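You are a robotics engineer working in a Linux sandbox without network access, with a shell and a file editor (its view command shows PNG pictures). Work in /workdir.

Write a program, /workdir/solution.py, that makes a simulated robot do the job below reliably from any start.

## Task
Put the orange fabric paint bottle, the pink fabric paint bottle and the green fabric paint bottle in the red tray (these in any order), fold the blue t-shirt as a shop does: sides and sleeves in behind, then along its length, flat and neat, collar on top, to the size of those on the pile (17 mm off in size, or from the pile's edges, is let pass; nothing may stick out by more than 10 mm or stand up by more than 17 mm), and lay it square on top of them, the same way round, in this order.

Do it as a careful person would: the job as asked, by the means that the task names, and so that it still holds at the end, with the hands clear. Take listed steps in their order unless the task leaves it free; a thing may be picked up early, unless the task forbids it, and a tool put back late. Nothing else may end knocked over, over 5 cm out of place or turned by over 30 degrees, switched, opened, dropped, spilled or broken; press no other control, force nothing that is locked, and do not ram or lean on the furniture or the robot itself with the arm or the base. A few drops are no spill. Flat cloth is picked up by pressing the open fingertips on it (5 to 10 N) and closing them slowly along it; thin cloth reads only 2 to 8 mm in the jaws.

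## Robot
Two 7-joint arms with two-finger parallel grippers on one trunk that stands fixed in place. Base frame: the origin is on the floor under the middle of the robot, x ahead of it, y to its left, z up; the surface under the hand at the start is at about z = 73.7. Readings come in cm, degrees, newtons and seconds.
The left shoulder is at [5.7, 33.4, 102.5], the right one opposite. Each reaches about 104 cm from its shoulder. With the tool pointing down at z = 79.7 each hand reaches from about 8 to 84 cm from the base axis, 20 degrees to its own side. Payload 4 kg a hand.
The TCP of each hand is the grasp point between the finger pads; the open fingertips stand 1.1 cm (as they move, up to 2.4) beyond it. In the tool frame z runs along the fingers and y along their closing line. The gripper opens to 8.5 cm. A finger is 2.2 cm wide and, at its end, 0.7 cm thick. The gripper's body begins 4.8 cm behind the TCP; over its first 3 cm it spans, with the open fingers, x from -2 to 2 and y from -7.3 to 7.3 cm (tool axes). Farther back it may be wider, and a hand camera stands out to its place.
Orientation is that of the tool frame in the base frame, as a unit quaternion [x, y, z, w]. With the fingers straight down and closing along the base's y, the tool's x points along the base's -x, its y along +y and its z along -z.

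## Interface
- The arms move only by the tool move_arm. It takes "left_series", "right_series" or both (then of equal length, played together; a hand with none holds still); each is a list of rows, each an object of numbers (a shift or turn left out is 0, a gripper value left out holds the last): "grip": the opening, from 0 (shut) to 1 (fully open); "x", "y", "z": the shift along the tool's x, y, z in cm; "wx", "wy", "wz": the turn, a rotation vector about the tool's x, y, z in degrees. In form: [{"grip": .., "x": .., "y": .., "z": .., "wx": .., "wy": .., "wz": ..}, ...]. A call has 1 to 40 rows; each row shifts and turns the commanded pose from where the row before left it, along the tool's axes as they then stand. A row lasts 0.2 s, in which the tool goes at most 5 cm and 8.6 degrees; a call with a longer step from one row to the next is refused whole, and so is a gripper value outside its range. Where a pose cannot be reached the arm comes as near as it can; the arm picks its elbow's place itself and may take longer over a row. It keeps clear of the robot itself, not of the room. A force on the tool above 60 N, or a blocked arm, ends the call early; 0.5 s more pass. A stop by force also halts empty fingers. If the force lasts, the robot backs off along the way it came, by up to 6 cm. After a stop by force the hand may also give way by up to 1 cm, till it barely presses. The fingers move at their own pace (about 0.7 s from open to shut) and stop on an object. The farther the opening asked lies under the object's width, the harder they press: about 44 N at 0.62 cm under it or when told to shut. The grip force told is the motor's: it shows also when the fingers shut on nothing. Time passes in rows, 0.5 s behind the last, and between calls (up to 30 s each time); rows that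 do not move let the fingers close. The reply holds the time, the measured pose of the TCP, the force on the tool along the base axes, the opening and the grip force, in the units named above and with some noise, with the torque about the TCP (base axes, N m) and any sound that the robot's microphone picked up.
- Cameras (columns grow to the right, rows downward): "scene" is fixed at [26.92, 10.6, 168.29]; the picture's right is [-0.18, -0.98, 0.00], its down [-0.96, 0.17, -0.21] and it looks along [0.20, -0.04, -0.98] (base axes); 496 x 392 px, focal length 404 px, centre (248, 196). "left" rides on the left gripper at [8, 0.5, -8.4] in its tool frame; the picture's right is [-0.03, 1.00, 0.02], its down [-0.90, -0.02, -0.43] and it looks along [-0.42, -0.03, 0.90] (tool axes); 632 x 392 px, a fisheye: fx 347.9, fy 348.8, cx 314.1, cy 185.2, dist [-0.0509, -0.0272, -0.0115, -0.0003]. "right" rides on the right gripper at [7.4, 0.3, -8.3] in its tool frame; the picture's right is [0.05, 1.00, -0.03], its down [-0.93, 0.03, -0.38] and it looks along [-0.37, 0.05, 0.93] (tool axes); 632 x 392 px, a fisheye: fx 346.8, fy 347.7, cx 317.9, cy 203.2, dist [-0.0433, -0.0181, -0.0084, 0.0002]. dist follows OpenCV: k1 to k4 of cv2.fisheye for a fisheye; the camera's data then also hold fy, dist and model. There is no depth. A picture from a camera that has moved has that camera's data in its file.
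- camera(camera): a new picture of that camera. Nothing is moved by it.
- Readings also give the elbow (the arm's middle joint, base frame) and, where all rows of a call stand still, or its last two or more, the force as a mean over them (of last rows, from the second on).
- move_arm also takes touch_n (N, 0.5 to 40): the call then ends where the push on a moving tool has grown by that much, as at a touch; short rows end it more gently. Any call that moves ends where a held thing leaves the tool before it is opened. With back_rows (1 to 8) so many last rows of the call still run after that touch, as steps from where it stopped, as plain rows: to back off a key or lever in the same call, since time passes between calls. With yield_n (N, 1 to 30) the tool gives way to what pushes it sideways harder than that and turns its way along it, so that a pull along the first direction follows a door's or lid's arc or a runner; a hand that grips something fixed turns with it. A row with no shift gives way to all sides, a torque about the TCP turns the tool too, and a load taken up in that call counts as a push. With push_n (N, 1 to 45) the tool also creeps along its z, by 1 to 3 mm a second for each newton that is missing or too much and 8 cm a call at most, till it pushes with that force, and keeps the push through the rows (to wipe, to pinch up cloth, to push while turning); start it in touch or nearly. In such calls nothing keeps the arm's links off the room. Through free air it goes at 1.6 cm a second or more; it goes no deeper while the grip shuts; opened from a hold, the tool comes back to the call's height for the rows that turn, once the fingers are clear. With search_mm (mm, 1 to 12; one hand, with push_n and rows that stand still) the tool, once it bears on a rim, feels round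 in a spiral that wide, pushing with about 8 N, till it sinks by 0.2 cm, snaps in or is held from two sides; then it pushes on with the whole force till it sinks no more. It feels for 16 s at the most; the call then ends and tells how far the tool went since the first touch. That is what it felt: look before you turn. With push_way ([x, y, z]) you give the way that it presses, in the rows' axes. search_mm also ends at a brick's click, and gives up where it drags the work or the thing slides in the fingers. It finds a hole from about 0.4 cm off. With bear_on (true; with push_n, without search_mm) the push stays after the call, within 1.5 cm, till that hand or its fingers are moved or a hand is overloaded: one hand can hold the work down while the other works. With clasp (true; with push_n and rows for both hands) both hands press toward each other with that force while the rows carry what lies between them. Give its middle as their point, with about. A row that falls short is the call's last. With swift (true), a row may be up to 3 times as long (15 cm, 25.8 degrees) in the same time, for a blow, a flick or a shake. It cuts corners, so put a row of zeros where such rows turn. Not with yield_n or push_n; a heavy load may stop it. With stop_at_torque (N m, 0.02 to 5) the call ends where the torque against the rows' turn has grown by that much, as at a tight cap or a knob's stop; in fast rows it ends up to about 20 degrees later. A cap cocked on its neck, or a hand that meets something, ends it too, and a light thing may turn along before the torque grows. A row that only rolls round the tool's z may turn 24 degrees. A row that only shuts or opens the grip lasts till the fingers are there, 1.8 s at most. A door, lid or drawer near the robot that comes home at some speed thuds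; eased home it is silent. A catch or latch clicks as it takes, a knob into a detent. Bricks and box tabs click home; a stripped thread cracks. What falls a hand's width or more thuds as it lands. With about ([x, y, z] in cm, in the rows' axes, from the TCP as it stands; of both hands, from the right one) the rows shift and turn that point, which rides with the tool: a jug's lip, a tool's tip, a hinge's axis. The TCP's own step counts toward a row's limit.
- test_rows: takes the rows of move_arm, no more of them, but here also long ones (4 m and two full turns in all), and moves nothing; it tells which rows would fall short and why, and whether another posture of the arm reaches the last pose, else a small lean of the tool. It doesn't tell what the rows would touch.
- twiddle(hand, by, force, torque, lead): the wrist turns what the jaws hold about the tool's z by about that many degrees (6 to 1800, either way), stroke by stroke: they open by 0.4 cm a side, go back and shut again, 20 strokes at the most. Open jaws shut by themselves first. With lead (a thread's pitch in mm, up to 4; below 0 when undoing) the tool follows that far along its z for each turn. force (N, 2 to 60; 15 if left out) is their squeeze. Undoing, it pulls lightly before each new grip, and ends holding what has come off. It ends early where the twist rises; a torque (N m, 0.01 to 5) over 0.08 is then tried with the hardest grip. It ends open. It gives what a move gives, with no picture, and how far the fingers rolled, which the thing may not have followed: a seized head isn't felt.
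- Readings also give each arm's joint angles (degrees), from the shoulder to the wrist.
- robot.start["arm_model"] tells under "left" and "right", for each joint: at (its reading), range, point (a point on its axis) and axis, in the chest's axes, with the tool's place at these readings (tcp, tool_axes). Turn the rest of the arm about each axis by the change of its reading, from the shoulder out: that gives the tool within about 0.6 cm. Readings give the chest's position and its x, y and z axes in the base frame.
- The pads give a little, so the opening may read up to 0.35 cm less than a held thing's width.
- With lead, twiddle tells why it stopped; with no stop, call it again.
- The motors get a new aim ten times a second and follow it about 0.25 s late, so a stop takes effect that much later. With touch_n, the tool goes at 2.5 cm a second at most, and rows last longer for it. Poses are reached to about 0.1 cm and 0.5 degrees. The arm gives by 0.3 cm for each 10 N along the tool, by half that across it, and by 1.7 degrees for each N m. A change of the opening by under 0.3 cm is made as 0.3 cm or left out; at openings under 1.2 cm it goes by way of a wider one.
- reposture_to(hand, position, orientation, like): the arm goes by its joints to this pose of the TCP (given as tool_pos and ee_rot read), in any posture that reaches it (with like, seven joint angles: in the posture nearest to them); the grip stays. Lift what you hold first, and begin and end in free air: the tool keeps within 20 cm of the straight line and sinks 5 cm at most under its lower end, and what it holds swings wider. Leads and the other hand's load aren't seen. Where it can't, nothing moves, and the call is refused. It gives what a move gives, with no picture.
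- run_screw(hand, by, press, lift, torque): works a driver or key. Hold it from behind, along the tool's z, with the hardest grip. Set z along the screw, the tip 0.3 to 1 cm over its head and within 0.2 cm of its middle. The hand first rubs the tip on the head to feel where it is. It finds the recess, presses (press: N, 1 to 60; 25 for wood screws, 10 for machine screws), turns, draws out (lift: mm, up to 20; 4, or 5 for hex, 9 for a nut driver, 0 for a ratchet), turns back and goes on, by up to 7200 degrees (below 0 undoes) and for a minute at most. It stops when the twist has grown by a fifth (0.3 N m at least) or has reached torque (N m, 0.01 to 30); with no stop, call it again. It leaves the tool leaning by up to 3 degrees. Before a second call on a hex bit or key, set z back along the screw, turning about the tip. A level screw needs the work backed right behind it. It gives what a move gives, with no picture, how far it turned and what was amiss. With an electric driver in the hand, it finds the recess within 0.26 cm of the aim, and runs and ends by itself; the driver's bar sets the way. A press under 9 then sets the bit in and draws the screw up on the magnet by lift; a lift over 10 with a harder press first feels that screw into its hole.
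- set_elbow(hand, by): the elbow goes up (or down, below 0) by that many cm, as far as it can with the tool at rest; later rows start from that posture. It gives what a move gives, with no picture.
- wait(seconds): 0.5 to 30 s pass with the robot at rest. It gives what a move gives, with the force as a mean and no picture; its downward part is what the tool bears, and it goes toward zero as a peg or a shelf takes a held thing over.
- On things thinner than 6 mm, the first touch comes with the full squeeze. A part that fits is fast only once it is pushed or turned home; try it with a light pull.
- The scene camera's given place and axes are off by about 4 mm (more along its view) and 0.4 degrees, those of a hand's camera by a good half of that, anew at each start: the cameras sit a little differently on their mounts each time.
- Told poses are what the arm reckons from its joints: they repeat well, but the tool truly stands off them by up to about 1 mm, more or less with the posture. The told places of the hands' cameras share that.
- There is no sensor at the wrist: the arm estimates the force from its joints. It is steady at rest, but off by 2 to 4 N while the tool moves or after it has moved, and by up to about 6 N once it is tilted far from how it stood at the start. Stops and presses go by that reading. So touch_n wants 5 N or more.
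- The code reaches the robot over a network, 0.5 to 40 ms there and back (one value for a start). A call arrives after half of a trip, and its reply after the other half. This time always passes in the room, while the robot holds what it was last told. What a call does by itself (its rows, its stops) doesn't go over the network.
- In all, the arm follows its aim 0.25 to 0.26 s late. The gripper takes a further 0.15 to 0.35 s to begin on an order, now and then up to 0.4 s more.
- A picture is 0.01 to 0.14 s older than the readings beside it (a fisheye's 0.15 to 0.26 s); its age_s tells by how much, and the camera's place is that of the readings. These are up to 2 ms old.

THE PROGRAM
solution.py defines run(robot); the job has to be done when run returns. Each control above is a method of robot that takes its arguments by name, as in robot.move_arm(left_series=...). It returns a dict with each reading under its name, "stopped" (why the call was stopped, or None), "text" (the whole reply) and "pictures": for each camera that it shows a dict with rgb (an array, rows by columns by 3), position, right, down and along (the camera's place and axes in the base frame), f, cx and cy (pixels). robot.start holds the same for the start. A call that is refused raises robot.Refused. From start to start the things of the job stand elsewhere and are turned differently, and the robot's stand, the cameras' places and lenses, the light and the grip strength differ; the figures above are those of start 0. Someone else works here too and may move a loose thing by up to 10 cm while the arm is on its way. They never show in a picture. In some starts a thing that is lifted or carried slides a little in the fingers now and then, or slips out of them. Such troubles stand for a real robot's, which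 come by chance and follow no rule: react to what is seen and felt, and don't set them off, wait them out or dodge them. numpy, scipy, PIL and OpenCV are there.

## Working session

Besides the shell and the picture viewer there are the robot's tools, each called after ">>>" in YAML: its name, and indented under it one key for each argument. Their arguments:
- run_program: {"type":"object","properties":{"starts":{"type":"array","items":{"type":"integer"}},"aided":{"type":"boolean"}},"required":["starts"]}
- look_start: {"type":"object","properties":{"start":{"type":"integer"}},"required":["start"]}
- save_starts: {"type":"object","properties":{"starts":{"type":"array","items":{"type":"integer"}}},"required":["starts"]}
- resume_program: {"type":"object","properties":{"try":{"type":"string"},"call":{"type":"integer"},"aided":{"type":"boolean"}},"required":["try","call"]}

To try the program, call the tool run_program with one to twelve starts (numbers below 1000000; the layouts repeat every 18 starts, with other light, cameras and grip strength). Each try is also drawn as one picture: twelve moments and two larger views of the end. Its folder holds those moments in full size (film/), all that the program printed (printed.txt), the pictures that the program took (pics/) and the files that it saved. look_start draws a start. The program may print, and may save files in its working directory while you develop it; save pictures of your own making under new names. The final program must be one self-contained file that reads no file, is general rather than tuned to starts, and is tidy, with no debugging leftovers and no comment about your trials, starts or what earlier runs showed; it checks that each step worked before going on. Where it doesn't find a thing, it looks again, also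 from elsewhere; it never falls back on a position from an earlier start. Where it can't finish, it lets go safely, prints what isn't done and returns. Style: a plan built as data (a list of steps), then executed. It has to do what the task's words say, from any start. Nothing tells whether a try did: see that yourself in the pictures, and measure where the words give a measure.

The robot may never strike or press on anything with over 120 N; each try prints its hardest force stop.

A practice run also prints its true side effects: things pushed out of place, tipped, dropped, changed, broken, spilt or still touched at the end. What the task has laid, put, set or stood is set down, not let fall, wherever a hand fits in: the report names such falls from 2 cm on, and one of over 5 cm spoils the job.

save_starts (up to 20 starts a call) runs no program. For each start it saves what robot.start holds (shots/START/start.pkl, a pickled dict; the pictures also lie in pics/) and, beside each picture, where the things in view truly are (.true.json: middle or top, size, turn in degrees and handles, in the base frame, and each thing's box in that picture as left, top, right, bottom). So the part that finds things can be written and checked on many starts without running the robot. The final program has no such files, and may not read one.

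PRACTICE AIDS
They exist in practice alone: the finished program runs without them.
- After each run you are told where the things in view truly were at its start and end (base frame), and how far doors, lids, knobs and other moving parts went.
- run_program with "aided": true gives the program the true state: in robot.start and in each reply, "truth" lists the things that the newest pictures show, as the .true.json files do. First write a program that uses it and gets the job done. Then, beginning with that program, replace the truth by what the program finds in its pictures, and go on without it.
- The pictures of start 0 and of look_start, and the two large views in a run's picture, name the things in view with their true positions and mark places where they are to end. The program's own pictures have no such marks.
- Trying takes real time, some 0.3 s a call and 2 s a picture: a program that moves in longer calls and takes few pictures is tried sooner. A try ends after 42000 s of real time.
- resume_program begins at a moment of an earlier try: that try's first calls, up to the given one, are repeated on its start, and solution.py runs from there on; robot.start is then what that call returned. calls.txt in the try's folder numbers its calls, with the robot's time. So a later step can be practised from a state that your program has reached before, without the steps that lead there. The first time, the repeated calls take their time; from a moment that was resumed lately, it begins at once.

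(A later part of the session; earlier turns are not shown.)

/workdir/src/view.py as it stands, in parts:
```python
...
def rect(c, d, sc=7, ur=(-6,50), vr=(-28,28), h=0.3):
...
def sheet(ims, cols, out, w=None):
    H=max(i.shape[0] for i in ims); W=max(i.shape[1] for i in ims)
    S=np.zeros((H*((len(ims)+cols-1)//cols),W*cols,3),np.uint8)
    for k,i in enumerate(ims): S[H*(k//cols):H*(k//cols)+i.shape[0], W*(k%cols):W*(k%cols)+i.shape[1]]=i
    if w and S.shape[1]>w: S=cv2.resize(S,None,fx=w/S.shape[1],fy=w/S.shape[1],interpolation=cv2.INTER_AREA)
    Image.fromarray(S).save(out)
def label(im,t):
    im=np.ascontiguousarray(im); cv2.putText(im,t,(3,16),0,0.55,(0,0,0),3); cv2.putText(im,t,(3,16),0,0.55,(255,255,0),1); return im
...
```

View /workdir/v/a.png

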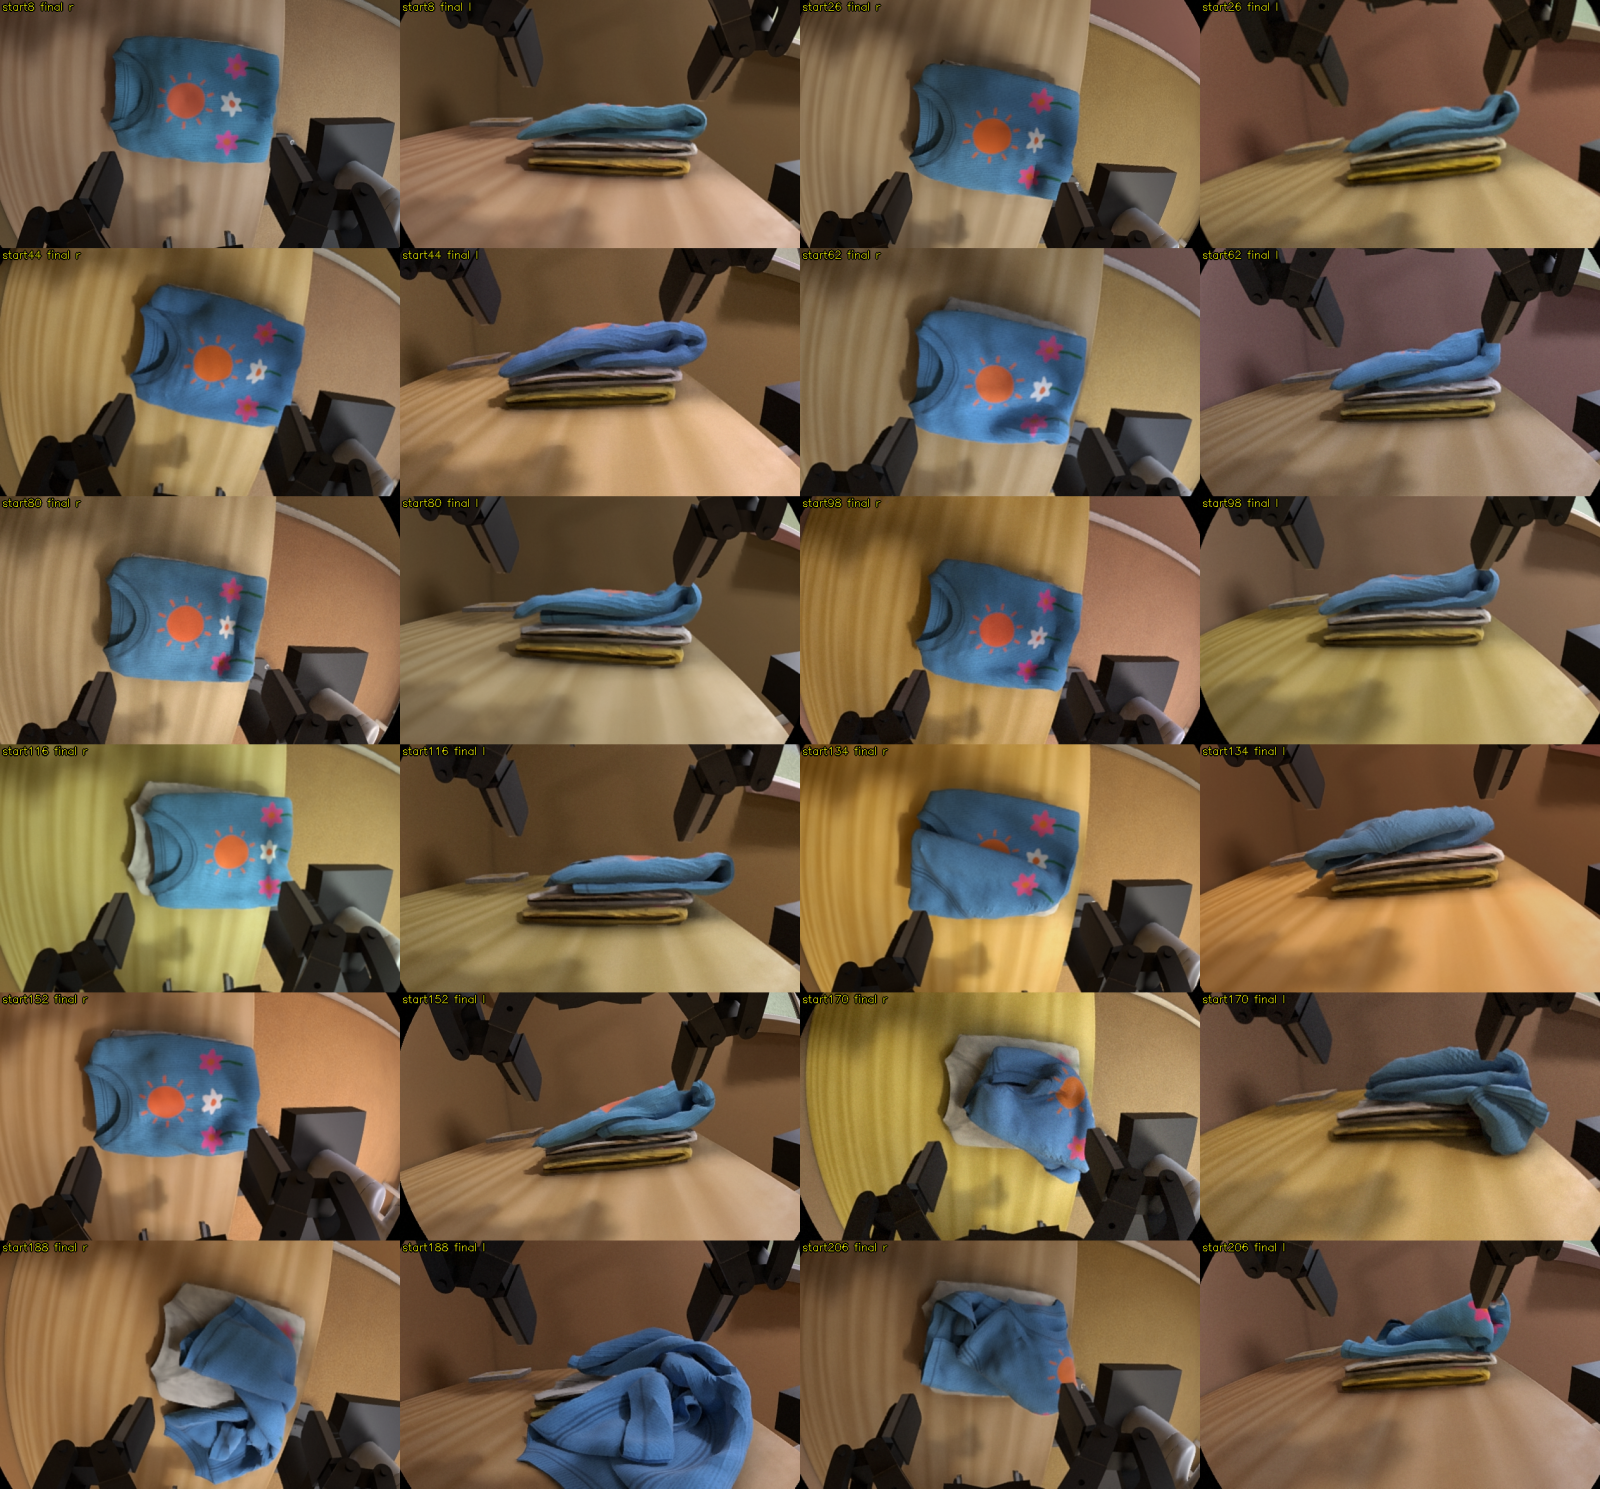

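```bash
cd /workdir
cat > src/v3.py <<'E'
from view import *
# v3.py prefix starts(comma) spec...
ims=[]
for n in sys.argv[2].split(","):
    d=pickle.load(open(f"/workdir/runs/{sys.argv[1]}_start{n}/shots.pkl","rb"))
    for sp in sys.argv[4:]:
        sp=sp.split(":"); cs=[c for t,cam,c in d["shots"] if t==sp[0] and cam==sp[1]]
        if not cs: ims.append(np.zeros((10,10,3),np.uint8)); continue
        c=cs[-1]; im=np.array(c["rgb"]).astype(np.uint8).copy(); im=im if len(sp)<3 else rect(c,d) if sp[2]=="r" else im[::-1,::-1].copy()
        ims.append(label(im,n+" "+sp[0]))
sheet(ims,int(sys.argv[3]),"/workdir/v/a.png",1800)
E
cd src; python3 v3.py 011 8,26,44,62,80,116,134 5 done:right done:left:u tpinched:left:u hang:left:u laid:left:u
```

```text
(no output)
```

View /workdir/v/a.png

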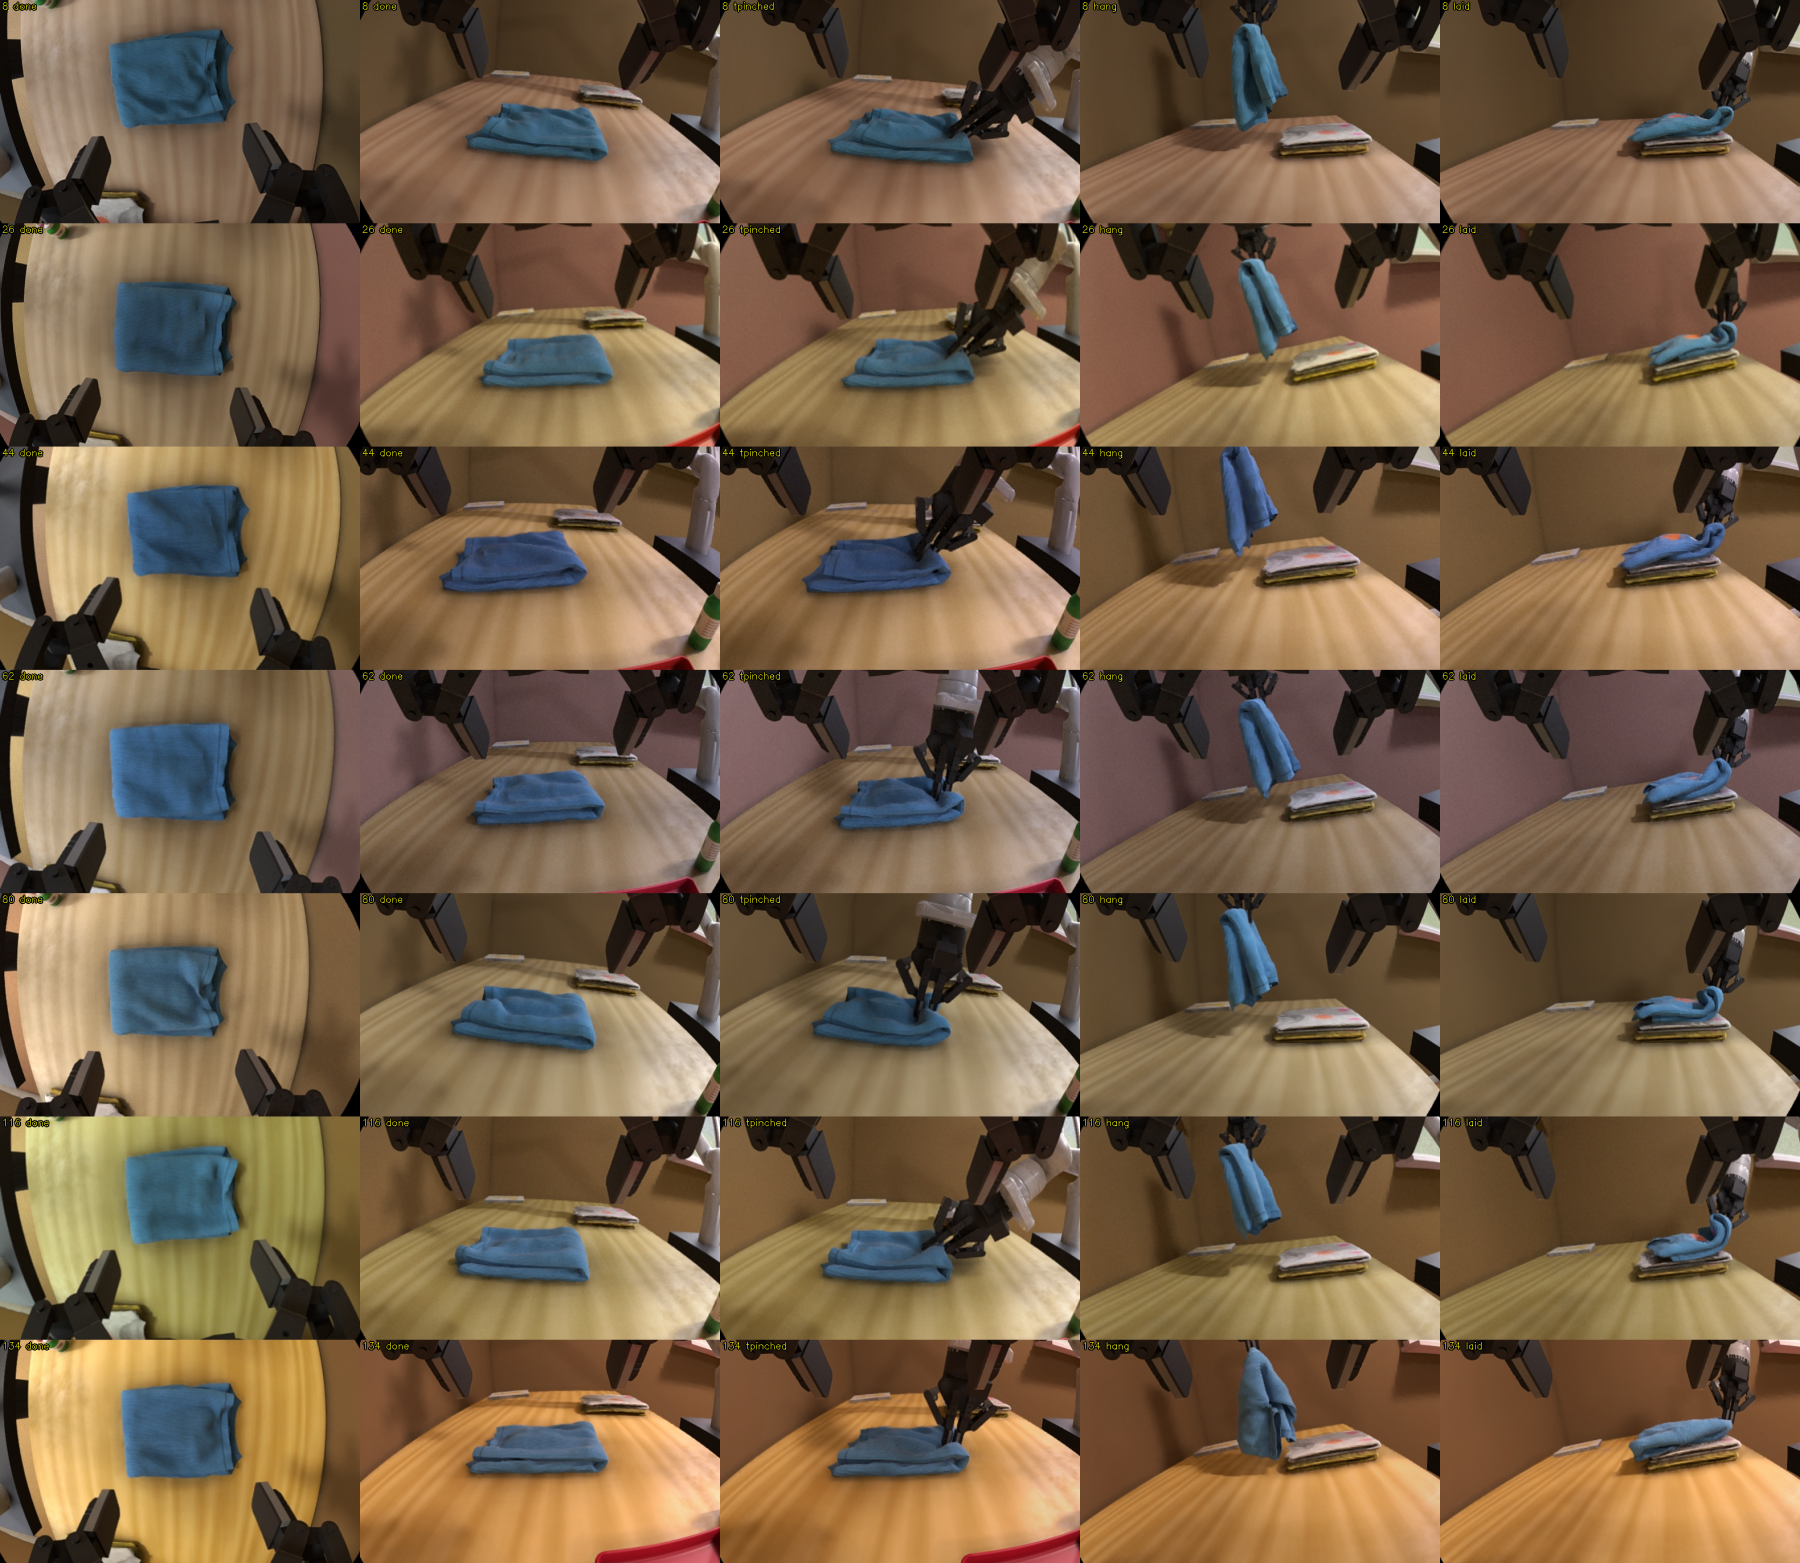

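```bash
cd /workdir; for n in 8 26 44 62 80 98 116 134 152 170 188 206; do echo $n $(grep -h "TRUE side1" runs/011_start$n/log.txt | tr -d ,); done; grep -A22 "TRUE done" runs/011_start116/log.txt | tail -19 | cut -c1-200; python3 src/view.py 6 '011*' side0:right:r side1:right:r
```

```text
8 TRUE side1 [[1.3 0.9 1.4] [1.3 0.8 0.5] [36.2 -2.1 1.6] [35.3 1.9 3.1]] neck [42.7 -0.5 0.1] mid 0.7 top 3.7
26 TRUE side1 [[0.7 0.3 1.8] [0.6 1.3 1.8] [36.4 -4.0 1.5] [37.2 2.3 2.2]] neck [43.0 -0.4 0.1] mid 0.9 top 4.4
44 TRUE side1 [[0.7 0.5 1.7] [0.7 1.7 1.7] [36.3 -0.0 1.2] [35.7 4.1 2.3]] neck [41.0 0.9 0.1] mid 0.8 top 4.2
62 TRUE side1 [[0.8 0.6 1.5] [0.5 0.9 1.6] [35.8 0.2 1.2] [33.0 8.6 2.0]] neck [40.3 3.2 0.1] mid 0.8 top 2.7
80 TRUE side1 [[1.2 -0.1 2.5] [1.3 -0.2 1.0] [37.4 -2.6 1.2] [37.3 1.4 2.3]] neck [42.7 -0.8 0.1] mid 0.9 top 5.0
98 TRUE side1 [[0.8 0.3 1.5] [0.5 0.6 1.3] [36.5 -2.2 1.1] [34.7 5.1 2.0]] neck [41.7 -0.6 0.1] mid 0.8 top 3.0
116 TRUE side1 [[1.0 -0.3 1.7] [0.6 -0.1 1.0] [35.4 -6.4 1.6] [37.5 1.4 2.2]] neck [43.0 -0.4 0.1] mid 0.8 top 4.1
134 TRUE side1 [[1.1 -1.0 2.2] [1.2 -1.2 0.5] [36.4 -4.7 0.9] [36.3 3.4 1.6]] neck [42.8 -0.3 0.1] mid 0.7 top 3.1
152 TRUE side1 [[0.8 1.3 1.2] [0.4 1.6 1.7] [36.1 0.1 1.3] [36.1 3.1 2.7]] neck [41.1 0.5 0.1] mid 0.9 top 4.5
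170 TRUE side1 [[1.6 -0.5 1.6] [1.4 0.8 1.5] [35.8 -1.7 1.1] [34.8 6.2 2.0]] neck [40.9 1.1 0.1] mid 0.8 top 3.5
188 TRUE side1 [[1.2 0.4 1.7] [0.9 1.0 1.7] [37.4 -2.6 1.1] [37.4 1.6 2.1]] neck [42.9 -0.8 0.1] mid 0.8 top 4.2
206 TRUE side1 [[1.3 -0.6 1.5] [0.7 1.5 0.6] [36.3 -3.4 1.3] [35.1 5.3 2.1]] neck [42.2 -1.4 0.1] mid 0.7 top 2.6
TRUE done [[42.8, -0.7, 0.5], [42.8, -0.5, 0.8], [35.4, -6.4, 0.7], [37.5, 2.0, 1.2]] neck [42.8, -0.1, 0.1] mid 1.3 top 3.5
AXIS turn 1.6 near 22.1 far 42.9/44.0 widths [16.8 16.8 17.2 17.5]
 t 86.6 +2.8 n 11 real 2 left [ 63.6   0.4  88.  -90.    0.  -45. ] err [-0.06 -0.02  0.  ] F [1.7, 0.6, -1.1] open 8.51 0.1 [-146.  -64. -117.   73.  -95.   98.  -60.]
TRUE done [[42.8, -1.0, 0.5], [42.8, -0.8, 0.8], [35.2, -6.6, 0.7], [37.5, 1.8, 1.2]] neck [42.8, -0.4, 0.1] mid 1.3 top 3.5
 t 90.7 +4.1 n 11 real 3 right [ 55.8 -19.4  77.6 -92.   50.   -1.7] err [-0.14 -0.07 -0.21] F [-4.7, 2.5, 3.4] open 6.03 0.3 [  9.  54. -29. 137. 140.  68. -73.]
 t 92.4 +1.7 n 6 real 43 right [ 61.3 -19.6  77.6 -92.   50.   -1.7] err [-0.06 -0.14 -0.2 ] F [-4.3, 0.8, 1.4] open 6.03 0.1 [  6.  53. -27. 128. 142.  59. -66.]
 t 96.2 +3.8 n 14 real 168 right [ 59.3 -19.5  75.9 -92.   50.   -1.7] err [ 0.15 -0.08  0.09] F [1.3, 1.6, 5.0] open 0.96 32.1 [  7.  56. -27. 131. 144.  66. -70.]
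PINCH scoop 0.96
TRUE tpinched [[41.4, -0.8, 0.8], [41.3, -0.5, 0.7], [34.6, -6.6, 0.7], [35.9, 1.9, 1.4]] neck [42.3, -0.6, 0.1] mid 1.2 top 3.9
 t 100.7 +4.5 n 12 real 227 right [ 72.8 -20.  103.2 -92.    7.8   1.6] err [ 0.01 -0.3  -0.25] F [-0.9, -0.5, 0.7] open 0.89 29.9 [  3.  55. -42.  24.  36.  98.  68.]
 t 106.4 +5.7 n 25 real 271 right [  57.3  -53.3  102.4 -275.     0.     0. ] err [-0.02 -0.29 -0.41] F [-0.8, 0.4, 0.2] open 0.67 24.1 [-27.  35. -11.  58.   6.  87. -77.]
 t 106.4 +5.7 n 25 real 271 left [ 52. -18.  90. -90.  10. -55.] err [0.02 0.03 0.02] F [2.0, 1.0, -1.2] open 8.51 0.1 [-118.  -58. -119.   99. -114.   81.  -50.]
TRUE hang [[24.1, -32.6, 12.0], [24.7, -33.4, 11.9], [26.6, -28.0, 17.8], [24.6, -35.4, 17.3]] neck [28.9, -34.5, 10.2] mid 21.6 top 31.0
 t 110.2 +3.8 n 15 real 106 right [  32.1  -51.1   80.9 -275.    31.2   14.1] err [-0.08 -0.06 -0.38] F [-0.4, 0.6, 1.4] open 0.63 22.7 [-106.   42.  -49.  137.  -20.   13.  -10.]
TRUE laid [[13.7, -30.7, 5.6], [14.5, -32.2, 5.2], [8.9, -25.8, 5.4], [9.2, -33.6, 5.3]] neck [16.3, -31.8, 4.4] mid 5.6 top 12.1
 t 112.3 +2.1 n 7 real 32 right [  26.2  -50.6   88.9 -275.    31.2   14.1] err [-0.12 -0.05 -0.34] F [-2.3, 1.8, -1.5] open 2.63 0.1 [-128.   24.  -57.  135.  -23.   38.   -4.]
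 t 114.7 +2.4 n 6 real 6 right [  42.  -52.   99. -265.    0.  -15.] err [ 0.04 -0.19 -0.41] F [-1.3, 0.9, -1.2] open 8.51 0.1 [-48.  17. -40. 100.  28.  67. -87.]
 t 114.7 +2.4 n 6 real 6 left [ 42. -33.  84. -90.   5. -55.] err [ 0.02  0.03 -0.02] F [2.4, -0.9, 0.2] open 8.51 0.1 [-104.  -64. -126.   92. -123.   66.  -60.]
TRUE final [[13.9, -30.5, 5.5], [14.7, -32.1, 5.1], [8.8, -25.6, 5.3], [9.4, -33.7, 5.2]] neck [16.5, -31.6, 4.4] mid 4.9 top 7.2
```

View /workdir/v/a.png

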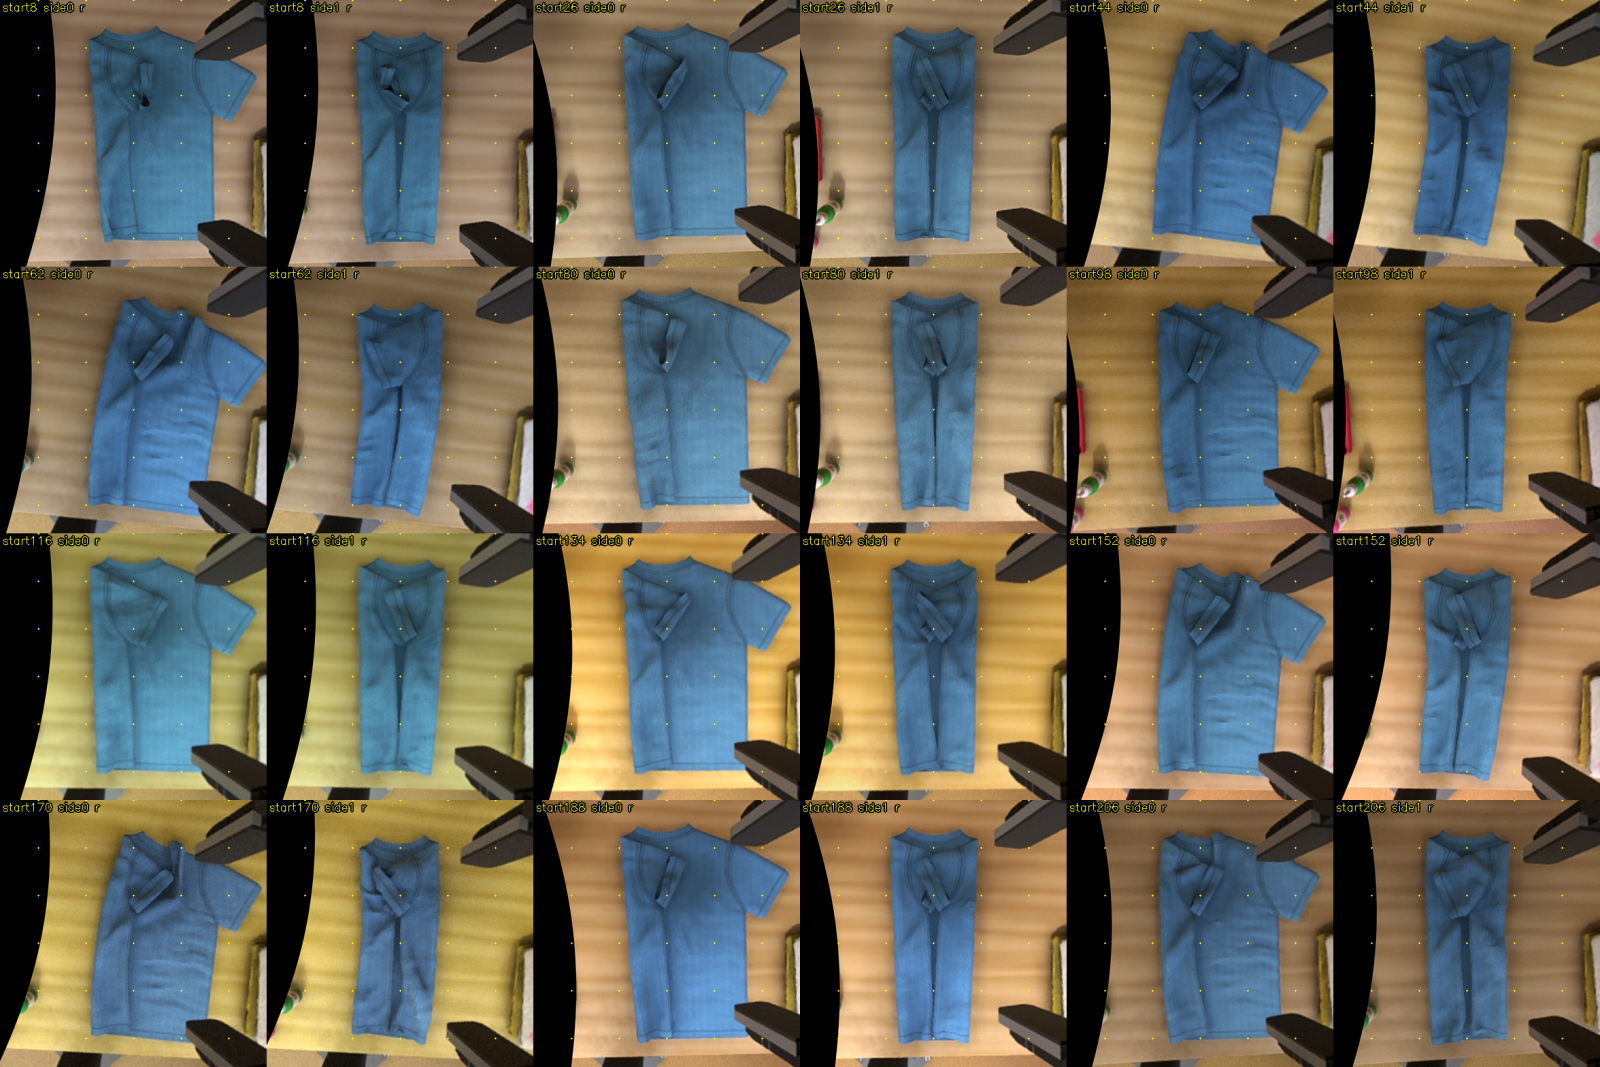

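```bash
cd /workdir; for n in 8 26 44 152 62 80 98; do echo $n $(grep -h "TRUE done\|TRUE tpin\|TRUE hang" runs/011_start$n/log.txt | tail -3 | tr -d , | awk '{print $2,$3,$5,"neck",$16,$18,$NF}'); done; cat > src/v4.py <<'E'
from view import *
ims=[]
a=np.radians(-5); u=np.array([np.cos(a),np.sin(a)])
def one(c,z,h,t):
    im=rect(c,dict(o=np.array([42,-52.]),u=u,z=z),12,(-18,16),(-14,14),h); 
    cv2.rectangle(im,(int((14-9.25)*12),int((16-10.9)*12)),(int((14+9.25)*12),int((16+11.4)*12)),(255,0,0),1); ims.append(label(im,t))
d=pickle.load(open("/workdir/runs/009_start8/shots.pkl","rb"))
for t,cam,c in d["shots"]:
    if t in "de": one(c,d["z"],3.6,t)
for n in (8,26,44,62,80,98,116,152):
    d=pickle.load(open(f"/workdir/runs/011_start{n}/shots.pkl","rb"))
    one([c for t,cam,c in d["shots"] if (t,cam)==("final","right")][0],d["z"],6,str(n))
sheet(ims,5,"/workdir/v/a.png",1800)
E
cd src; python3 v4.py
```

```text
8 done [[40.5 0.3] neck [42.6 0.1] 3.6 tpinched [[39.2 0.7] neck [42.5 0.1] 3.9 hang [[23.3 11.4] neck [26.7 6.3] 30.5
26 done [[42.3 0.6] neck [43.1 0.1] 3.8 tpinched [[40.7 1.1] neck [43.2 0.1] 4.0 hang [[21.9 10.6] neck [27.0 6.4] 30.0
44 done [[40.9 0.4] neck [41.5 0.1] 4.2 tpinched [[39.3 1.1] neck [41.5 0.1] 4.3 hang [[18.8 11.1] neck [23.6 7.5] 30.9
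152 done [[39.2 1.2] neck [41.6 0.1] 5.3 tpinched [[37.6 2.1] neck [41.5 0.1] 5.2 hang [[22.7 12.7] neck [26.3 6.6] 30.9
62 done [[40.8 0.5] neck [41.4 0.1] 3.7 tpinched [[40.4 0.6] neck [41.4 0.1] 3.9 hang [[19.6 8.2] neck [24.4 6.4] 28.6
80 done [[42.2 1.1] neck [43.1 0.1] 4.3 tpinched [[42.2 1.3] neck [43.4 0.1] 4.2 hang [[24.9 9.4] neck [31.9 7.6] 29.0
98 done [[39.7 0.4] neck [41.8 0.1] 3.6 tpinched [[39.5 0.4] neck [41.8 0.1] 3.7 hang [[24.2 10.0] neck [29.3 6.7] 28.9
```

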